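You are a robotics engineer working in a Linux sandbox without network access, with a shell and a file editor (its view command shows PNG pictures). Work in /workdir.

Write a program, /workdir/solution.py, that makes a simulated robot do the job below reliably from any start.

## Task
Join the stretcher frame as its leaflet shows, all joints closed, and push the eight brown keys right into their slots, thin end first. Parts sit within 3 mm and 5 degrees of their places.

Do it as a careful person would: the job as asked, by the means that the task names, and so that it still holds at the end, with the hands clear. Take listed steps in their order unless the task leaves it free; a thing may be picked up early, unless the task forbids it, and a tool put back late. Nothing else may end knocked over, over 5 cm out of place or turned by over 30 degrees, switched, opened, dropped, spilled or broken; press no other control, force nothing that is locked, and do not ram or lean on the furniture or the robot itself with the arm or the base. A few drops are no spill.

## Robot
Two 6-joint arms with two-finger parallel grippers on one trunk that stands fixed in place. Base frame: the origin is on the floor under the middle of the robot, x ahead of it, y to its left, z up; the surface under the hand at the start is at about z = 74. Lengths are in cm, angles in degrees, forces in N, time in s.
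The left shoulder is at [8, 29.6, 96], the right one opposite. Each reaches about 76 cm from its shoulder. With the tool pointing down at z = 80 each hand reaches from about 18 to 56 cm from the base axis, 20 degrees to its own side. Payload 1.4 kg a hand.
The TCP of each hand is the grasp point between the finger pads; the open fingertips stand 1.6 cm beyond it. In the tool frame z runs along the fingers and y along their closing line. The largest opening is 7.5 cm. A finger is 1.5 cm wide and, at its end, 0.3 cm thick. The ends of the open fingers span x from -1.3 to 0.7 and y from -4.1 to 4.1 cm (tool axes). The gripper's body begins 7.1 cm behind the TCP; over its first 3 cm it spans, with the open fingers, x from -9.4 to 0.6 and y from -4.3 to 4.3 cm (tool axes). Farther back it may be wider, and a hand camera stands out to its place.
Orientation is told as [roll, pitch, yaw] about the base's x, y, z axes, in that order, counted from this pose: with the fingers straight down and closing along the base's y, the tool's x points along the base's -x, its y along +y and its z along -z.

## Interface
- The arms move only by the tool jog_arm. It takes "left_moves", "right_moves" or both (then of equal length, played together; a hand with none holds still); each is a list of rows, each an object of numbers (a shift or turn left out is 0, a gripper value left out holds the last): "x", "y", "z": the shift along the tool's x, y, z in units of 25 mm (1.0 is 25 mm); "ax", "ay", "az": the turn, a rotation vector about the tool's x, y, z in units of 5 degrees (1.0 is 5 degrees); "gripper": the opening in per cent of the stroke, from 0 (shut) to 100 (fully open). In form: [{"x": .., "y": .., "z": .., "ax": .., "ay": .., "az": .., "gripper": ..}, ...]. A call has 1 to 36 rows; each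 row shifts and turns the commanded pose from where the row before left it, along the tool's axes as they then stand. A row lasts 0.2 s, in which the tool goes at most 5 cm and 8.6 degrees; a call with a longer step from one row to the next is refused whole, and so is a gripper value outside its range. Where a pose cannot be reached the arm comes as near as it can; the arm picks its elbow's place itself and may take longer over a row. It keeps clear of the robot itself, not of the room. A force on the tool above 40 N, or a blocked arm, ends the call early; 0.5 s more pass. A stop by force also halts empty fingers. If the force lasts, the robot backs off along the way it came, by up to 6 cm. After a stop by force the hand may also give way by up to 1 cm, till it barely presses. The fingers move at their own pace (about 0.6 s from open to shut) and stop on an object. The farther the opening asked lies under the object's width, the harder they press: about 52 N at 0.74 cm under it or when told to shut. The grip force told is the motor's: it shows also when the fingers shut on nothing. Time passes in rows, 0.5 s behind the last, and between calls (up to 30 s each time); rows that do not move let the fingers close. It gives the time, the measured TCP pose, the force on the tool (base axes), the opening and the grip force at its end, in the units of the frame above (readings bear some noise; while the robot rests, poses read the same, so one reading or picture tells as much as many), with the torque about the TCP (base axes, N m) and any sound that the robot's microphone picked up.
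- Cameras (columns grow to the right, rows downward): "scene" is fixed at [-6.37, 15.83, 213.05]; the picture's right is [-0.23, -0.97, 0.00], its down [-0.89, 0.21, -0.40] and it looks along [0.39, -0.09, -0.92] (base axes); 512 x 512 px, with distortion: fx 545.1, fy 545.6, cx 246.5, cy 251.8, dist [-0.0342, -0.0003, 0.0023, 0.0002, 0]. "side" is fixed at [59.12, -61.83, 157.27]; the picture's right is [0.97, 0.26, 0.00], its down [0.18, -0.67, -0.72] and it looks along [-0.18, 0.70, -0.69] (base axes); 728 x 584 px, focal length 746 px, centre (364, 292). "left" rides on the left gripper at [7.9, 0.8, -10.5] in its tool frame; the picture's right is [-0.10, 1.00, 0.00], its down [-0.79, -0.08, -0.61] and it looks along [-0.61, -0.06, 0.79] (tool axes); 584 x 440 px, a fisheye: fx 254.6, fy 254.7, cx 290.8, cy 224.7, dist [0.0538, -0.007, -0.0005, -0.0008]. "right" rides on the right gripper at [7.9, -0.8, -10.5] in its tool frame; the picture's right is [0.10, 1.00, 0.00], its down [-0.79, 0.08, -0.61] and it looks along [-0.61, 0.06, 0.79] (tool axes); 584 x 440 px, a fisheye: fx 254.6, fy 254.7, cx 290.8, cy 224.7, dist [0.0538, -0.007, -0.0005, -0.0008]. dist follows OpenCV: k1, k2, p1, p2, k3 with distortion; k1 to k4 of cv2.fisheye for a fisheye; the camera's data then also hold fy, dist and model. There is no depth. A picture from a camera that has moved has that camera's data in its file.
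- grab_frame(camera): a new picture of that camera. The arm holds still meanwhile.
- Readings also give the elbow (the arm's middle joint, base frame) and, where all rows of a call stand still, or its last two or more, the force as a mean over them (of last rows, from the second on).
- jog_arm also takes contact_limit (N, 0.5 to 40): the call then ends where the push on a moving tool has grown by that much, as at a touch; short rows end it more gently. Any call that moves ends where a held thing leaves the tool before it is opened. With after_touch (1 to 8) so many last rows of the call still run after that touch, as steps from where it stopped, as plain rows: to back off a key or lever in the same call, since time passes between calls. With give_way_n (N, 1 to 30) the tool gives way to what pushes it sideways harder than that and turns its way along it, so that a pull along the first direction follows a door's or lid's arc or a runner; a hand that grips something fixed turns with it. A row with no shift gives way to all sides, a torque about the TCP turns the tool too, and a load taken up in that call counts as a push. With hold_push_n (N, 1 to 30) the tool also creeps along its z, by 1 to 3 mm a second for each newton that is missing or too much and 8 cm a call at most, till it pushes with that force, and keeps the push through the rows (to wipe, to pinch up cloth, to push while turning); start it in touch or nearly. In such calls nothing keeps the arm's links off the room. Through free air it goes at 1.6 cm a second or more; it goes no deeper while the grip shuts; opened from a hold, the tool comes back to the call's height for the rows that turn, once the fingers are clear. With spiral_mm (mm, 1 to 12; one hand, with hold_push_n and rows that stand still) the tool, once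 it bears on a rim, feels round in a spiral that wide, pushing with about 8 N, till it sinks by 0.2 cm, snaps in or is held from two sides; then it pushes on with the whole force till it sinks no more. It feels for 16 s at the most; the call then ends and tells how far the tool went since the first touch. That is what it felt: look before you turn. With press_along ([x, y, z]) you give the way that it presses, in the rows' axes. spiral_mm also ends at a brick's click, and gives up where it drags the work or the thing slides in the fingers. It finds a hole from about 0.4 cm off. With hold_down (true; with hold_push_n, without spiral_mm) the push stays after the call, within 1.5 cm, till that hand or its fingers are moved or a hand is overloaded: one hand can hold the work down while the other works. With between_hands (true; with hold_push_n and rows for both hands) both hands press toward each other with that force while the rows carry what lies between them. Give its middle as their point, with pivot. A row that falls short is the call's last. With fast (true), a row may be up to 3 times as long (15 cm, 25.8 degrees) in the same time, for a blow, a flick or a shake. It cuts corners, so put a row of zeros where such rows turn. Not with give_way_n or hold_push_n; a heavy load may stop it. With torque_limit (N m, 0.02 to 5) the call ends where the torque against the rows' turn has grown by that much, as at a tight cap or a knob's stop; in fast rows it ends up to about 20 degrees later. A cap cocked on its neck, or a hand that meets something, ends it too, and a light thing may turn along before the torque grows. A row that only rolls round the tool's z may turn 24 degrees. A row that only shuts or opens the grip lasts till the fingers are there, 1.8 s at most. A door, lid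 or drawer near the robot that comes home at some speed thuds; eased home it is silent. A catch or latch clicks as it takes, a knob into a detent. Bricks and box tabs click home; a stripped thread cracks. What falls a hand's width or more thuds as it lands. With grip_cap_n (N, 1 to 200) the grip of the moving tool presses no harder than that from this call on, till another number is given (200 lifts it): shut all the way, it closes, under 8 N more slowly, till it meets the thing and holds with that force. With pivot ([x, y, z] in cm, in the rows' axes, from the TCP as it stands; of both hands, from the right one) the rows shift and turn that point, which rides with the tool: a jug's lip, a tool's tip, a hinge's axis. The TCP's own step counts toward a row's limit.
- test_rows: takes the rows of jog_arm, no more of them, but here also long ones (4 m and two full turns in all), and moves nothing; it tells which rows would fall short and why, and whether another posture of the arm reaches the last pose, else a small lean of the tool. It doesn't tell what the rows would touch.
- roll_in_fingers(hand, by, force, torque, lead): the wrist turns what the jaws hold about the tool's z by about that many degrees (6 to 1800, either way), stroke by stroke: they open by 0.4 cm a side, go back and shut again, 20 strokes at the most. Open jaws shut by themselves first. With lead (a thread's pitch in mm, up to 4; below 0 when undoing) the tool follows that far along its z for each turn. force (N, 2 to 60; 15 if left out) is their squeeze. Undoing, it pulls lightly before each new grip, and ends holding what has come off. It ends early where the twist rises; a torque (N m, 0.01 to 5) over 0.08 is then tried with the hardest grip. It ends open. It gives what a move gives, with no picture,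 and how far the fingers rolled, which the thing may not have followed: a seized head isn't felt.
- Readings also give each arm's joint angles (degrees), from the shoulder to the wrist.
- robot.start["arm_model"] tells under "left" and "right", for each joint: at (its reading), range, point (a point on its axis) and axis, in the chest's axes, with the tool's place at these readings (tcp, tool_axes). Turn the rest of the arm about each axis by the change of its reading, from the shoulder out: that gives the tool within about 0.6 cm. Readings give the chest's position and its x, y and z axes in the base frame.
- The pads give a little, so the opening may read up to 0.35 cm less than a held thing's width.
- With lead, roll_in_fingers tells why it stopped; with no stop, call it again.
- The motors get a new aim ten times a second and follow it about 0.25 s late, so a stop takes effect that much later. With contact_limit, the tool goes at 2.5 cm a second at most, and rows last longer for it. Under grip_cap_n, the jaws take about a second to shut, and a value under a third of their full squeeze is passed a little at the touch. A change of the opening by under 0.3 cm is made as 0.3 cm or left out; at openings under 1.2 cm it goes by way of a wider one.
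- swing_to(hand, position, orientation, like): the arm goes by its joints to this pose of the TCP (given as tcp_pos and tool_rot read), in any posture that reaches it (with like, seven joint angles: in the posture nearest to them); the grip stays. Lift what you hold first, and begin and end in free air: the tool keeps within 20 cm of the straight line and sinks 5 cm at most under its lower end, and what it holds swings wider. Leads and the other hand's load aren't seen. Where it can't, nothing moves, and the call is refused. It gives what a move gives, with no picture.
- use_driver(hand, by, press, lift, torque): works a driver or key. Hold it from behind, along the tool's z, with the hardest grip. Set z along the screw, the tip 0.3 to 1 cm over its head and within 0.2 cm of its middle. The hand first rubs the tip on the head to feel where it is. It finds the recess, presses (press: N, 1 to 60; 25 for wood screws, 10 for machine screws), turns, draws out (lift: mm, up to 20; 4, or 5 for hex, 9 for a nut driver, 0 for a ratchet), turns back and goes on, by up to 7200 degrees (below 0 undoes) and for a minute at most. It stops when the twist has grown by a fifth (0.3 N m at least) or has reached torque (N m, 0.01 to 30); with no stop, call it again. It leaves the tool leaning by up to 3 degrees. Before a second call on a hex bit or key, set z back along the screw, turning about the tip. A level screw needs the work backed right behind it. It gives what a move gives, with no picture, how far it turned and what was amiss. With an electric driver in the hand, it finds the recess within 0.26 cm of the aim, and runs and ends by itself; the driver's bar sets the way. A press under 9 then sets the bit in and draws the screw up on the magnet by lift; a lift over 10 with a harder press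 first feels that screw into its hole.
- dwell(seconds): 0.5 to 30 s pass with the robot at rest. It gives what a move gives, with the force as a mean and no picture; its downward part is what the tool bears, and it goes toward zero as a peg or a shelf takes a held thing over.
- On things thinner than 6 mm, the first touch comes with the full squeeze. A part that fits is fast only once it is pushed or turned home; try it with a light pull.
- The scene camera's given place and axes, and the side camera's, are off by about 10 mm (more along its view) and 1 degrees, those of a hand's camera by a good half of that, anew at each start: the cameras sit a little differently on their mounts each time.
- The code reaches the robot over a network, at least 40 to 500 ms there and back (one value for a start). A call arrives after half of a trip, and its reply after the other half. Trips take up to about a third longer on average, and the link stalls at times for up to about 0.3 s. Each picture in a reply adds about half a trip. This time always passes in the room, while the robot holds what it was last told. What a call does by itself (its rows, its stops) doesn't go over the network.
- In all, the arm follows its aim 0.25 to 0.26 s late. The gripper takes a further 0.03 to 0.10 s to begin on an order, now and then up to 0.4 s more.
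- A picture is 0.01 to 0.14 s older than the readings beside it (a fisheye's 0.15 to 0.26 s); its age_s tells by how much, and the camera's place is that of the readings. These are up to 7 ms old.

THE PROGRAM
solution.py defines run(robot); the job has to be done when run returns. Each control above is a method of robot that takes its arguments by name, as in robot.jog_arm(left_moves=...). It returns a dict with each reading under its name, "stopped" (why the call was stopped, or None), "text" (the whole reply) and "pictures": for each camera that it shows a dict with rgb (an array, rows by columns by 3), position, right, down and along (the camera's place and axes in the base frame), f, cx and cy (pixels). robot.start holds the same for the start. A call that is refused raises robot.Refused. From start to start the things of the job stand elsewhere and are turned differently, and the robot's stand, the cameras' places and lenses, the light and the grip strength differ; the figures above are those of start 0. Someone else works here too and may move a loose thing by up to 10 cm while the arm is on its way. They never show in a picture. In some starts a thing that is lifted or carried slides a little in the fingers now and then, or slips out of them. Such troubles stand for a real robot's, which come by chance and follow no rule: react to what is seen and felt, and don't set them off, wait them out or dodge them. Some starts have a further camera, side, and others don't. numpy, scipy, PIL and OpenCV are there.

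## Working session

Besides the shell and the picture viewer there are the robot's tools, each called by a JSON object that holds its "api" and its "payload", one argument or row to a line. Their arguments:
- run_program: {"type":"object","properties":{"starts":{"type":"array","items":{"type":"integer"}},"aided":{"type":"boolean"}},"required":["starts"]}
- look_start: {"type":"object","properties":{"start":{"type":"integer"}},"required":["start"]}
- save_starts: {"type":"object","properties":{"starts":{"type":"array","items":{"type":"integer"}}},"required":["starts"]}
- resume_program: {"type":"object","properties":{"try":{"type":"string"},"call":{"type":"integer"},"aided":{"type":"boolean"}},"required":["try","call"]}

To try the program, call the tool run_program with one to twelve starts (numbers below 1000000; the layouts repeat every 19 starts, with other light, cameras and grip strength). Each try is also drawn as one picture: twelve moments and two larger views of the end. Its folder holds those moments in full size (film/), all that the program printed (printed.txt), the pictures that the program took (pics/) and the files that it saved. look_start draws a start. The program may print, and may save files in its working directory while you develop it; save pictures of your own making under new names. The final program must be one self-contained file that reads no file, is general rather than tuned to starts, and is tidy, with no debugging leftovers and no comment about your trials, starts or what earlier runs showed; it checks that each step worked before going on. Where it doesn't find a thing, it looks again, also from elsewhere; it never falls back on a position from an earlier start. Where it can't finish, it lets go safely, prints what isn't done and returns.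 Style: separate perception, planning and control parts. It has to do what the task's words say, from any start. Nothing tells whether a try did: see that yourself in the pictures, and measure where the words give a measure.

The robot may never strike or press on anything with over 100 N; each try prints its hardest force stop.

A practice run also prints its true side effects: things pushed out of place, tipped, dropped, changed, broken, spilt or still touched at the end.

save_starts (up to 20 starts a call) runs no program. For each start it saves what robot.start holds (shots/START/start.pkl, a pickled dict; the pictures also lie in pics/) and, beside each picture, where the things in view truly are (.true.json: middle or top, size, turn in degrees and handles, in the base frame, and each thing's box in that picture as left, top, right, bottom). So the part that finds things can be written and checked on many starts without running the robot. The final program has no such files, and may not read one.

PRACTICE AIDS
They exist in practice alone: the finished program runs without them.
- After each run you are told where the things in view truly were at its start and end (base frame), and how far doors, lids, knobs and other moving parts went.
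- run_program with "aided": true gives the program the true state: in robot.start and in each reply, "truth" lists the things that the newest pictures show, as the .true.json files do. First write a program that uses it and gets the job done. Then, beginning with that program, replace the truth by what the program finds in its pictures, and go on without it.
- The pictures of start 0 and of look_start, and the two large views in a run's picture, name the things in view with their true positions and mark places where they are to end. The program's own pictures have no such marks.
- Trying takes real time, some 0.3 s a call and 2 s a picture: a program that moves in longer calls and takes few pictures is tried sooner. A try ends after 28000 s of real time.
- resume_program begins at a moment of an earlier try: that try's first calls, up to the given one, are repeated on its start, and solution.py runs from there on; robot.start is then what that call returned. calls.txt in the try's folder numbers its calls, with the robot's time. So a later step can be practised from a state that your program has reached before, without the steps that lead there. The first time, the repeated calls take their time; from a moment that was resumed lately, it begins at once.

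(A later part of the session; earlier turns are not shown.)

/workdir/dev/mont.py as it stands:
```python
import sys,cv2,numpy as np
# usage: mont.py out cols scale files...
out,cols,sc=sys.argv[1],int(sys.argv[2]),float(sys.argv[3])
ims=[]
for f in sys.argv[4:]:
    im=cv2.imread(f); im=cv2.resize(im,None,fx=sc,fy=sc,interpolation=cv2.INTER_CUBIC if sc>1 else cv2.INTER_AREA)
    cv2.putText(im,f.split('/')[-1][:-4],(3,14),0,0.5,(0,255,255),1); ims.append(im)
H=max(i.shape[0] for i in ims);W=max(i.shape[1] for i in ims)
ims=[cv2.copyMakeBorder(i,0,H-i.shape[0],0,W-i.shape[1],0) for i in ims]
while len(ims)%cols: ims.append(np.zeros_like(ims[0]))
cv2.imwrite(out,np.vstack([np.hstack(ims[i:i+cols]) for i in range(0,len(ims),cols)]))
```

{"api": "run_program", "payload": {
  "starts": [14,0],
  "aided": true
}}

```text
start 14: the program ran to its end; ended at 214 s after 127 calls; force stops 0; side effects: none; picture: runs/005_start14/film.png
truly, at the start (base frame, cm): stamped stretcher bar middle [62.6, 10.1, 75.7], turned -92.0 degrees; long stretcher bar middle [31.0, 9.9, 75.7], turned 92.0 degrees; short stretcher bar middle [47.4, -0.1, 75.7], turned 63.0 degrees; short stretcher bar middle [45.4, 30.0, 75.7], turned 121.0 degrees; cross brace middle [48.4, 19.1, 75.7], turned -100.0 degrees; canvas key middle [39.8, -18.7, 75.9], turned -174.0 degrees; canvas key middle [40.7, -26.7, 75.9], turned -174.0 degrees; canvas key middle [45.0, -18.2, 75.9], turned -174.0 degrees; canvas key middle [45.9, -26.1, 75.9], turned -174.0 degrees; canvas key middle [50.2, -17.6, 75.9], turned -174.0 degrees; canvas key middle [51.1, -25.5, 75.9], turned -174.0 degrees; canvas key middle [55.3, -17.0, 75.9], turned -174.0 degrees; canvas key middle [56.2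, -24.9, 75.9], turned -174.0 degrees; key rest middle [48.1, -22.3, 74.8], turned -84.0 degrees; green small tube middle [49.4, -45.4, 75.4], turned -90.0 degrees; black small tube middle [54.6, -45.4, 75.4], turned -90.0 degrees
truly, at the end (base frame, cm): stamped stretcher bar middle [62.6, 10.1, 75.7], turned -92.0 degrees; long stretcher bar middle [31.0, 9.9, 75.7], turned 92.0 degrees; short stretcher bar middle [47.4, -0.1, 75.7], turned 63.0 degrees; short stretcher bar middle [45.4, 30.0, 75.7], turned 121.0 degrees; cross brace middle [48.4, 19.1, 75.7], turned -100.0 degrees; canvas key middle [39.8, -18.7, 75.9], turned -174.0 degrees; canvas key middle [40.7, -26.7, 75.9], turned -174.0 degrees; canvas key middle [45.0, -18.2, 75.9], turned -174.0 degrees; canvas key middle [45.9, -26.1, 75.9], turned -174.0 degrees; canvas key middle [50.2, -17.6, 75.9], turned -174.0 degrees; canvas key middle [51.1, -25.5, 75.9], turned -174.0 degrees; canvas key middle [55.3, -17.0, 75.9], turned -174.0 degrees; canvas key middle [56.2, -24.9, 75.9], turned -174.0 degrees; dipper cup middle [34.0, 51.5, 75.7], turned 90.0 degrees; dipper cup middle [42.0, 51.5, 75.7], turned 90.0 degrees; head rail middle [34.0, 63.5, 74.6], turned -90.0 degrees
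.1 -0.1  0.2] F [-2.6, -0.4, -0.7] t 142.9 pics []
left cmd [44.35 28.21 87.04] [ 0.   0.  54.7] err [-0.11 -0.01 -0.14] [-0.   0.1 -0.3] F [1.4, 0.7, 0.5] t 149.2 pics []
left cmd [28.72 15.64 84.97] [  0.    0.  -37.3] err [-0.12 -0.03 -0.18] [-0.3  0.3  0.4] F [0.6, -0.3, -1.0] t 152.9 pics []
left cmd [31.45  7.79 86.5 ] [ 0.  0. 23.] err [ 0.07  0.11 -0.11] [-0.4 -0.2 -0.1] F [-1.3, 1.1, -0.3] t 155.7 pics []
left cmd [44.34 30.14 87.86] [ 0.   0.  22.6] err [ 0.05  0.12 -0.07] [ 0.3 -0.3  0.3] F [-2.4, 0.1, -1.0] t 158.5 pics []
left cmd [35.77 27.4  84.01] [-14.7   3.   96.4] err [-0.1  0.  -0.1] [-0.1  0.5 -0.4] F [1.1, 0.0, -0.7] t 161.6 pics []
left cmd [42.58 27.09 86.23] [ 0.  0. 20.] err [ 0.08 -0.07 -0.07] [-0.2 -0.2  0.5] F [-2.2, 0.6, -0.6] t 165.0 pics []
left cmd [28.92  6.54 87.4 ] [   0.     0.  -120.8] err [ 0.06  0.04 -0.07] [0.1 0.3 0.6] F [0.2, -0.3, -0.4] t 170.2 pics []
left cmd [53.7   5.4  86.08] [  14.7   -3.  -106. ] err [0.08 0.05 0.12] [-0.2  0.1 -0. ] F [-3.4, 1.9, -1.2] t 173.2 pics []
left cmd [47.37  9.67 83.07] [  0.    0.  -97.7] err [ 0.05  0.07 -0.21] [ 0.   0.  -0.3] F [2.6, -1.1, -0.2] t 174.8 pics []
left cmd [33.18 18.79 85.61] [ 0.   0.  78.2] err [-0.14 -0.05  0.03] [0.2 0.3 0. ] F [-0.9, 0.4, -0.3] t 181.1 pics []
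left cmd [53.76 27.88 87.37] [-14.9   1.7  93.8] err [ 0.03 -0.09  0.02] [ 0.1 -0.1 -0.3] F [-3.3, -0.3, -0.5] t 183.7 pics []
left cmd [30.21  7.58 85.32] [  0.    0.  -50.9] err [-0.01 -0.11  0.15] [-0.2  0.2  0.5] F [0.2, 0.8, -0.3] t 188.9 pics []
left cmd [51.88 11.08 82.17] [  14.9    1.7 -118.6] err [-0.08  0.22  0.13] [ 0.4 -0.1  0.3] F [-2.4, 2.0, -0.2] t 191.9 pics []
left cmd [30.51 33.71 88.03] [ 18.6 -24.  -31. ] err [0.12 0.02 0.15] [ 0.2 -0.3  0.2] F [1.3, 0.4, -0.1] t 195.7 pics []
left cmd [31.57 13.54 84.71] [  0.    0.  -50.7] err [0.1  0.03 0.04] [ 0.1 -0.2  0.4] F [-1.7, 2.0, 0.2] t 198.3 pics []
left cmd [30.22 32.44 86.98] [ 29.9  -2.8 -79.3] err [-0.15  0.04  0.11] [0.2 0.2 0.6] F [1.2, -1.3, -0.2] t 200.7 pics []
left cmd [31.06 16.31 82.74] [ -6.6 -13.5  -2.3] err [0.03 0.08 0.11] [ 0.5  0.1 -0. ] F [1.0, 0.2, 0.2] t 204.1 pics []
left cmd [28.87 28.26 88.29] [-15.    0.4  87. ] err [0.03 0.04 0.04] [ 0.2 -0.1 -0.2] F [1.7, 0.0, 1.2] t 207.7 pics []
left cmd [30. 20. 92.] [  0.   0. -10.] err [ 0.   -0.08  0.1 ] [-0.2  0.   0.4] F [-1.6, 0.1, -1.0] t 211.4 pics []
left cmd [25. 45. 95.] [0. 0. 0.] err [-0.08  0.02  0.  ] [ 0.1 -0.1  0.1] F [-2.1, -0.5, -0.4] t 213.9 pics []

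start 0: the program ran to its end; ended at 198 s after 127 calls; force stops 0; side effects: none; picture: runs/005_start0/film.png
truly, at the start (base frame, cm): stamped stretcher bar middle [63.6, 36.6, 75.7], turned -105.0 degrees; long stretcher bar middle [31.4, 15.6, 75.7], turned 93.0 degrees; short stretcher bar middle [50.4, 9.7, 75.7], turned 176.0 degrees; short stretcher bar middle [48.7, 46.9, 75.7], turned -33.0 degrees; cross brace middle [45.0, 23.0, 75.7], turned 84.0 degrees; canvas key middle [39.1, -7.5, 75.9], turned -177.0 degrees; canvas key middle [39.5, -15.5, 75.9], turned -177.0 degrees; canvas key middle [44.3, -7.2, 75.9], turned -177.0 degrees; canvas key middle [44.7, -15.2, 75.9], turned -177.0 degrees; canvas key middle [49.5, -7.0, 75.9], turned -177.0 degrees; canvas key middle [49.9, -14.9, 75.9], turned -177.0 degrees; canvas key middle [54.6, -6.7, 75.9], turned -177.0 degrees; canvas key middle [55.0, -14.7, 75.9], turned -177.0 degrees; paint box middle [48.8, -42.0, 75.3], turned -90.0 degrees; green small tube middle [49.4, -35.4, 75.4], turned -90.0 degrees; yellow small tube middle [49.4, -48.6, 75.4], turned 90.0 degrees
truly, at the end (base frame, cm): stamped stretcher bar middle [63.6, 36.6, 75.7], turned -105.0 degrees; long stretcher bar middle [31.4, 15.6, 75.7], turned 93.0 degrees; short stretcher bar middle [50.4, 9.7, 75.7], turned 176.0 degrees; short stretcher bar middle [48.7, 46.9, 75.7], turned -33.0 degrees; cross brace middle [45.0, 23.0, 75.7], turned 84.0 degrees; canvas key middle [39.1, -7.5, 75.9], turned -177.0 degrees; canvas key middle [39.5, -15.5, 75.9], turned -177.0 degrees; canvas key middle [44.3, -7.2, 75.9], turned -177.0 degrees; canvas key middle [44.7, -15.2, 75.9], turned -177.0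 degrees; canvas key middle [49.5, -7.0, 75.9], turned -177.0 degrees; canvas key middle [49.9, -14.9, 75.9], turned -177.0 degrees; canvas key middle [54.6, -6.7, 75.9], turned -177.0 degrees; canvas key middle [55.0, -14.7, 75.9], turned -177.0 degrees; dipper cup middle [34.0, 61.5, 75.7], turned 90.0 degrees; dipper cup middle [42.0, 61.5, 75.7], turned 90.0 degrees; paint box middle [48.8, -42.0, 75.3], turned -90.0 degrees
[0.  0.  0.1] F [-2.2, 0.4, 0.0] t 132.1 pics []
left cmd [44.35 28.21 87.04] [ 0.   0.  54.7] err [-0.   -0.09 -0.12] [ 0.2  0.4 -0.5] F [2.6, 0.6, 0.6] t 138.0 pics []
left cmd [28.72 15.64 84.97] [  0.    0.  -37.3] err [-0.09 -0.12 -0.07] [0.1 0.3 0.1] F [2.0, -1.6, -0.9] t 141.6 pics []
left cmd [31.45  7.79 86.5 ] [ 0.  0. 23.] err [-0.06 -0.02  0.  ] [-0.3 -0.1 -0.4] F [-2.4, 1.7, 0.4] t 144.1 pics []
left cmd [44.34 30.14 87.86] [ 0.   0.  22.6] err [ 0.14 -0.05 -0.05] [ 0.2 -0.2  0.5] F [-2.3, -0.7, 0.0] t 146.7 pics []
left cmd [35.77 27.4  84.01] [-14.7   3.   96.4] err [-0.01 -0.18 -0.11] [-0.2  0.6 -0.5] F [1.2, -0.3, -0.2] t 149.6 pics []
left cmd [42.58 27.09 86.23] [ 0.  0. 20.] err [ 0.15 -0.05 -0.06] [-0.2 -0.1  0.5] F [-3.0, -0.2, 0.2] t 152.8 pics []
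left cmd [28.92  6.54 87.4 ] [   0.     0.  -120.8] err [-0.04 -0.09 -0.01] [-0.2  0.3  0.4] F [-0.4, -0.1, -0.2] t 157.7 pics []
left cmd [53.7   5.4  86.08] [  14.7   -3.  -106. ] err [ 0.04 -0.06  0.12] [-0.2  0.2  0.2] F [-3.7, 2.0, -0.2] t 160.2 pics []
left cmd [47.37  9.67 83.07] [  0.    0.  -97.7] err [ 0.1  -0.05 -0.02] [ 0.2 -0.  -0.5] F [-1.8, 1.2, 0.4] t 161.7 pics []
left cmd [33.18 18.79 85.61] [ 0.   0.  78.2] err [-0.26  0.01 -0.01] [ 0.2  0.3 -0.1] F [1.7, -0.4, -0.8] t 167.6 pics []
left cmd [53.76 27.88 87.37] [-14.9   1.7  93.8] err [0.03 0.14 0.08] [ 0.6  0.  -0.3] F [-1.9, -0.6, 0.2] t 170.0 pics []
left cmd [30.21  7.58 85.32] [  0.    0.  -50.9] err [ 0.07 -0.26  0.09] [-0.4 -0.1  0.5] F [0.5, 0.3, 0.0] t 174.9 pics []
left cmd [51.88 11.08 82.17] [  14.9    1.7 -118.6] err [0.03 0.02 0.3 ] [0.3 0.2 0.5] F [-2.3, 0.1, 0.1] t 177.7 pics []
left cmd [30.51 33.71 88.03] [ 18.6 -24.  -31. ] err [ 0.26 -0.01 -0.05] [ 0.4 -0.4  0.1] F [2.2, -0.5, -0.5] t 181.2 pics []
left cmd [31.57 13.54 84.71] [  0.    0.  -50.7] err [0.12 0.15 0.11] [ 0.1 -0.1 -0. ] F [-1.0, 0.4, 0.2] t 183.4 pics []
left cmd [30.22 32.44 86.98] [ 29.9  -2.8 -79.3] err [-0.08  0.    0.08] [0.1 0.3 0.5] F [1.5, -0.8, 1.0] t 185.6 pics []
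left cmd [31.06 16.31 82.74] [ -6.6 -13.5  -2.3] err [0.01 0.12 0.06] [ 0.4  0.1 -0. ] F [-1.0, 0.2, -0.7] t 188.8 pics []
left cmd [28.87 28.26 88.29] [-15.    0.4  87. ] err [-0.04 -0.06  0.12] [ 0.4  0.1 -0.2] F [-0.1, -1.1, -0.1] t 192.1 pics []
left cmd [30. 20. 92.] [  0.   0. -10.] err [ 0.04 -0.19  0.1 ] [-0.5  0.2  0.4] F [-1.3, 0.3, -0.5] t 195.6 pics []
left cmd [25. 45. 95.] [0. 0. 0.] err [ 0.1   0.11 -0.04] [0.2 0.  0.1] F [1.4, 1.2, 0.1] t 198.1 pics []
```

```bash
cd /workdir; ls runs; cd runs/005*/pics; python3 /workdir/dev/mont.py /workdir/pics/a.png 3 1 $(ls *_left.png | sed -n 2,6p) $(ls *_side.png | sed -n 2p) $(ls *_right.png | sed -n 2,4p)
```

```text
002_start14
003_start14
004_start14
005_start0
005_start14bash: cd: too many arguments
ls: cannot access '*_left.png': No such file or directory
ls: cannot access '*_side.png': No such file or directory
ls: cannot access '*_right.png': No such file or directory
Traceback (most recent call last):
  File "/workdir/dev/mont.py", line 8, in <module>
    H=max(i.shape[0] for i in ims);W=max(i.shape[1] for i in ims)
ValueError: max() iterable argument is empty
```

```bash
cd /workdir/runs/005_start14/pics; python3 /workdir/dev/mont.py /workdir/pics/a.png 3 1 $(ls *_left.png | sed -n 2,6p) $(ls *_side.png | sed -n 2p) $(ls *_right.png | sed -n 2,4p)
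```

```text
(no output)
```

View /workdir/pics/a.png

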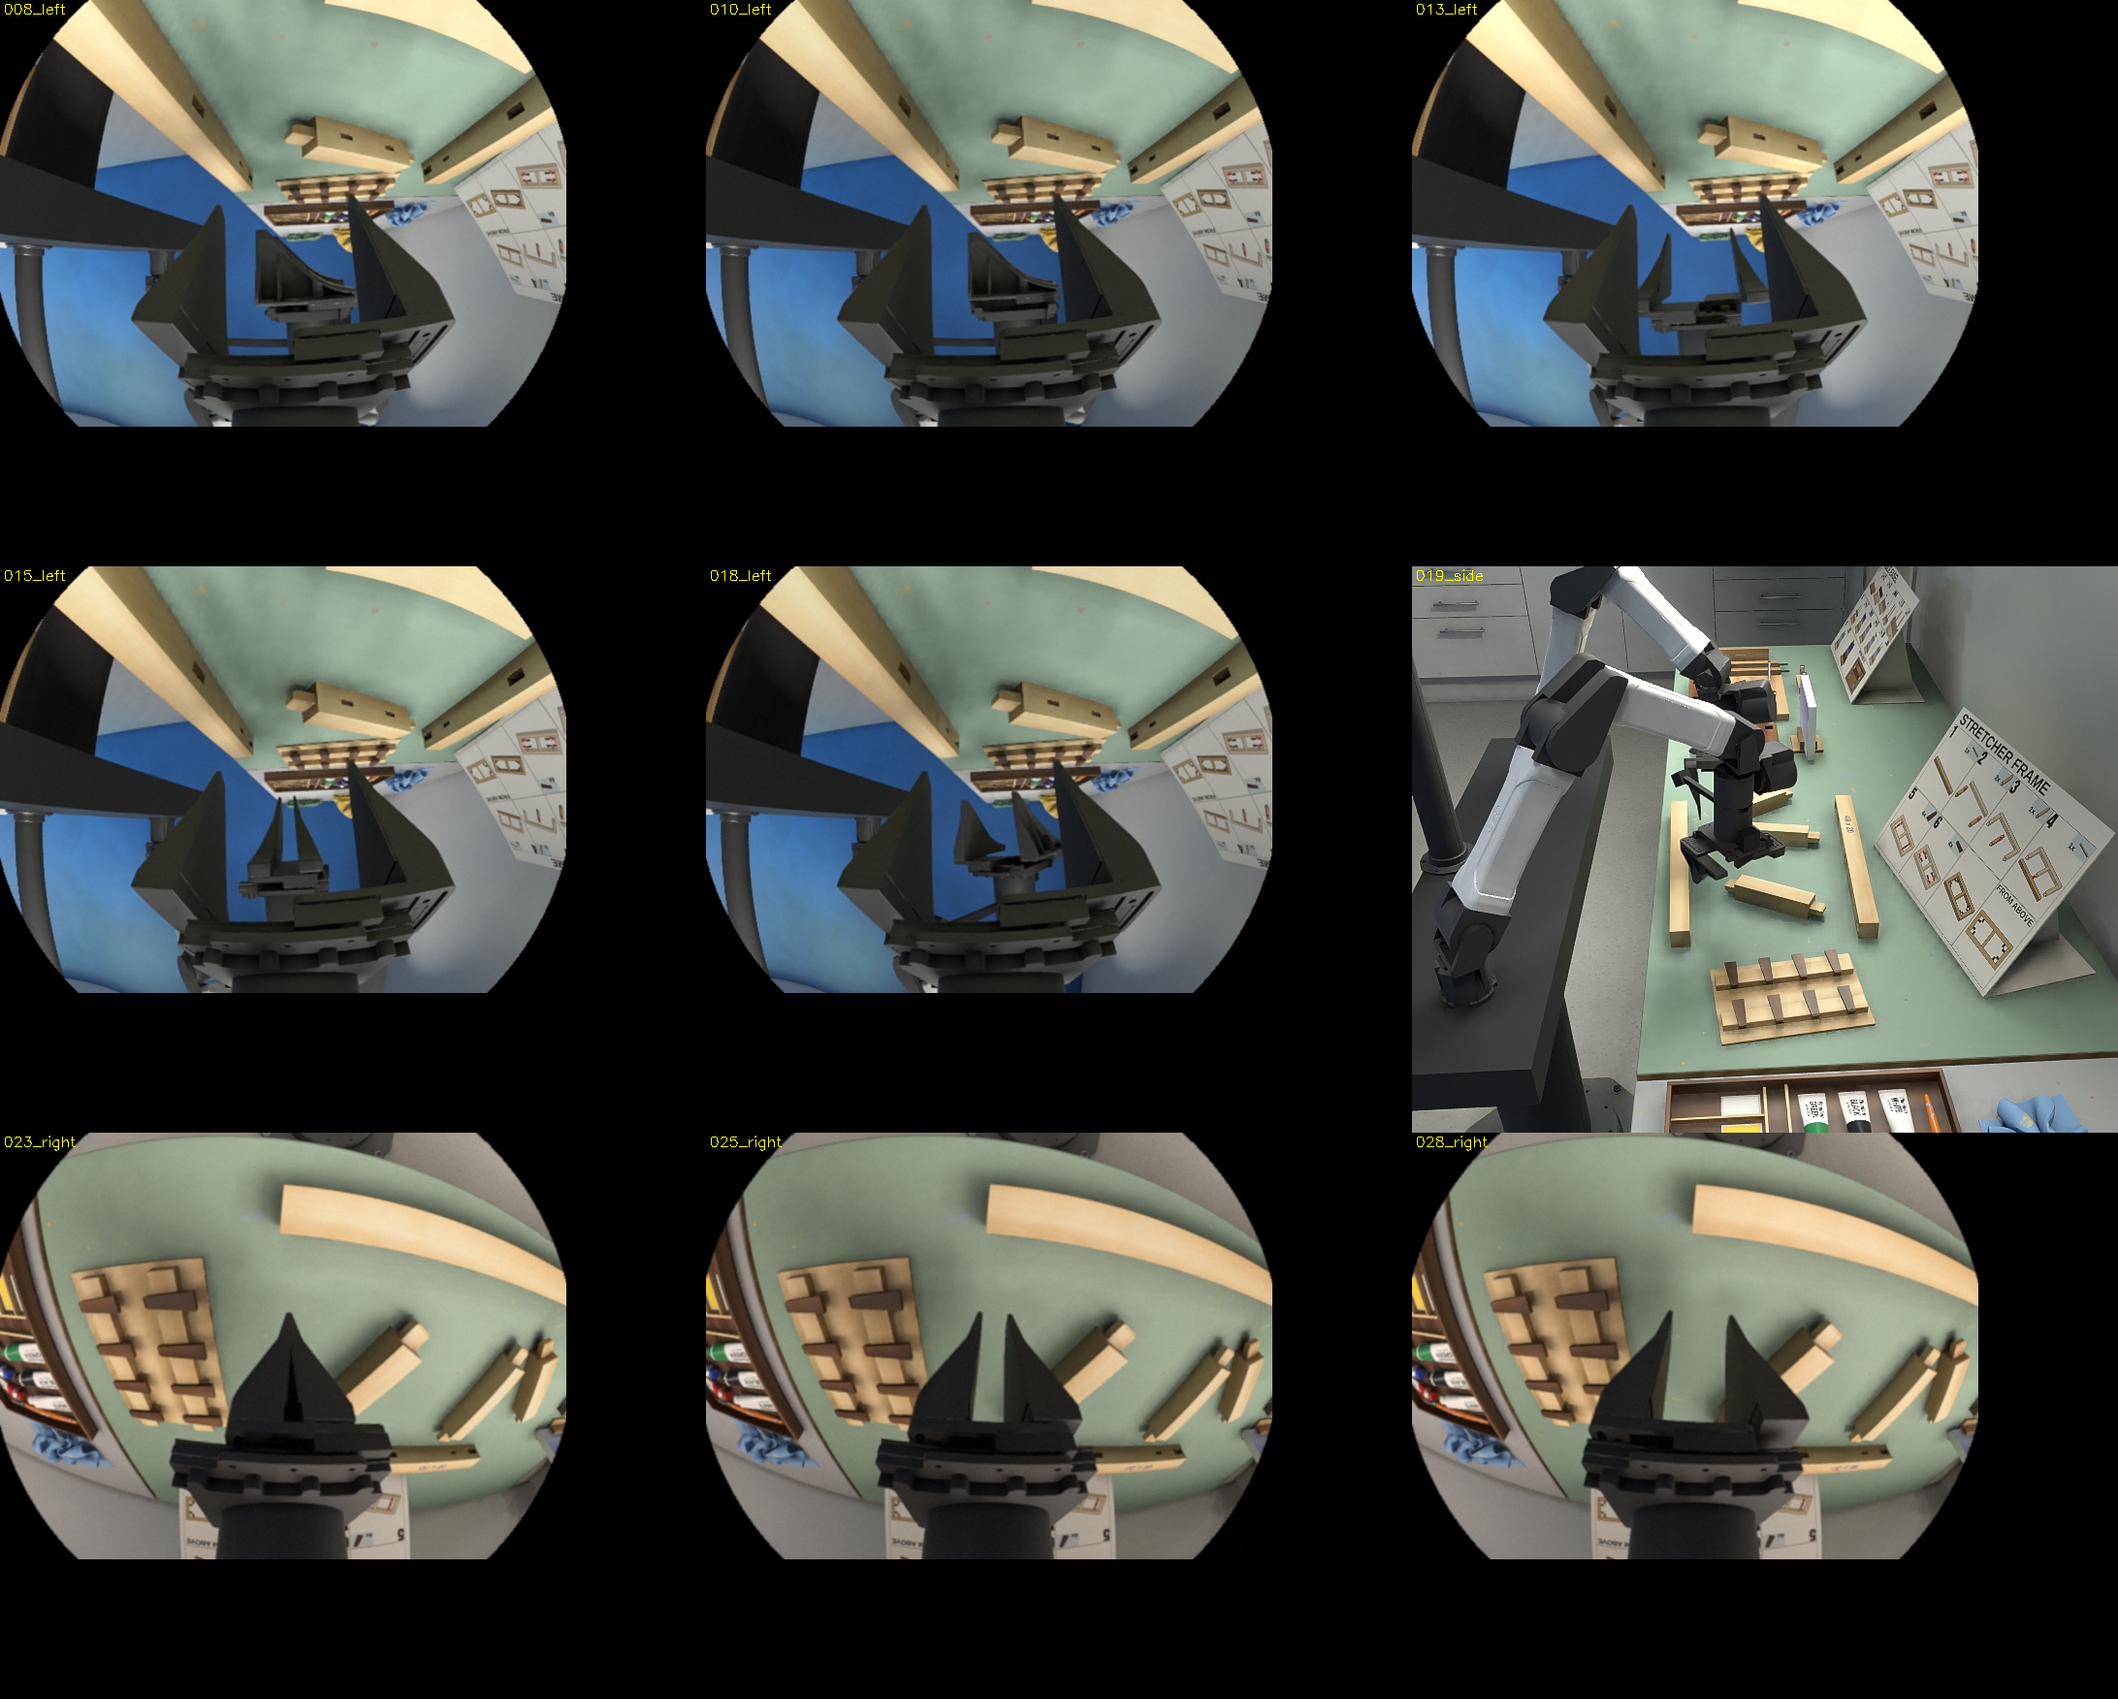

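```bash
cd /workdir/runs/005_start14/pics; python3 - <<'E'
import cv2,numpy as np,glob
def g(f,b,s):
    x0,y0,x1,y1=b
    im=cv2.imread(f)[y0:y1,x0:x1]; im=(255*(im/255.)**0.55).astype(np.uint8)
    return cv2.resize(im,None,fx=s,fy=s,interpolation=cv2.INTER_CUBIC)
R=sorted(glob.glob('*_right.png'))
a=np.hstack([g('008_left.png',(250,225,380,345),5),g('015_left.png',(230,225,360,345),5)])
b=g(R[5],(125,165,450,325),4)
cv2.imwrite('/workdir/pics/a.png',np.vstack([a,b]))
E
```

```text
(no output)
```

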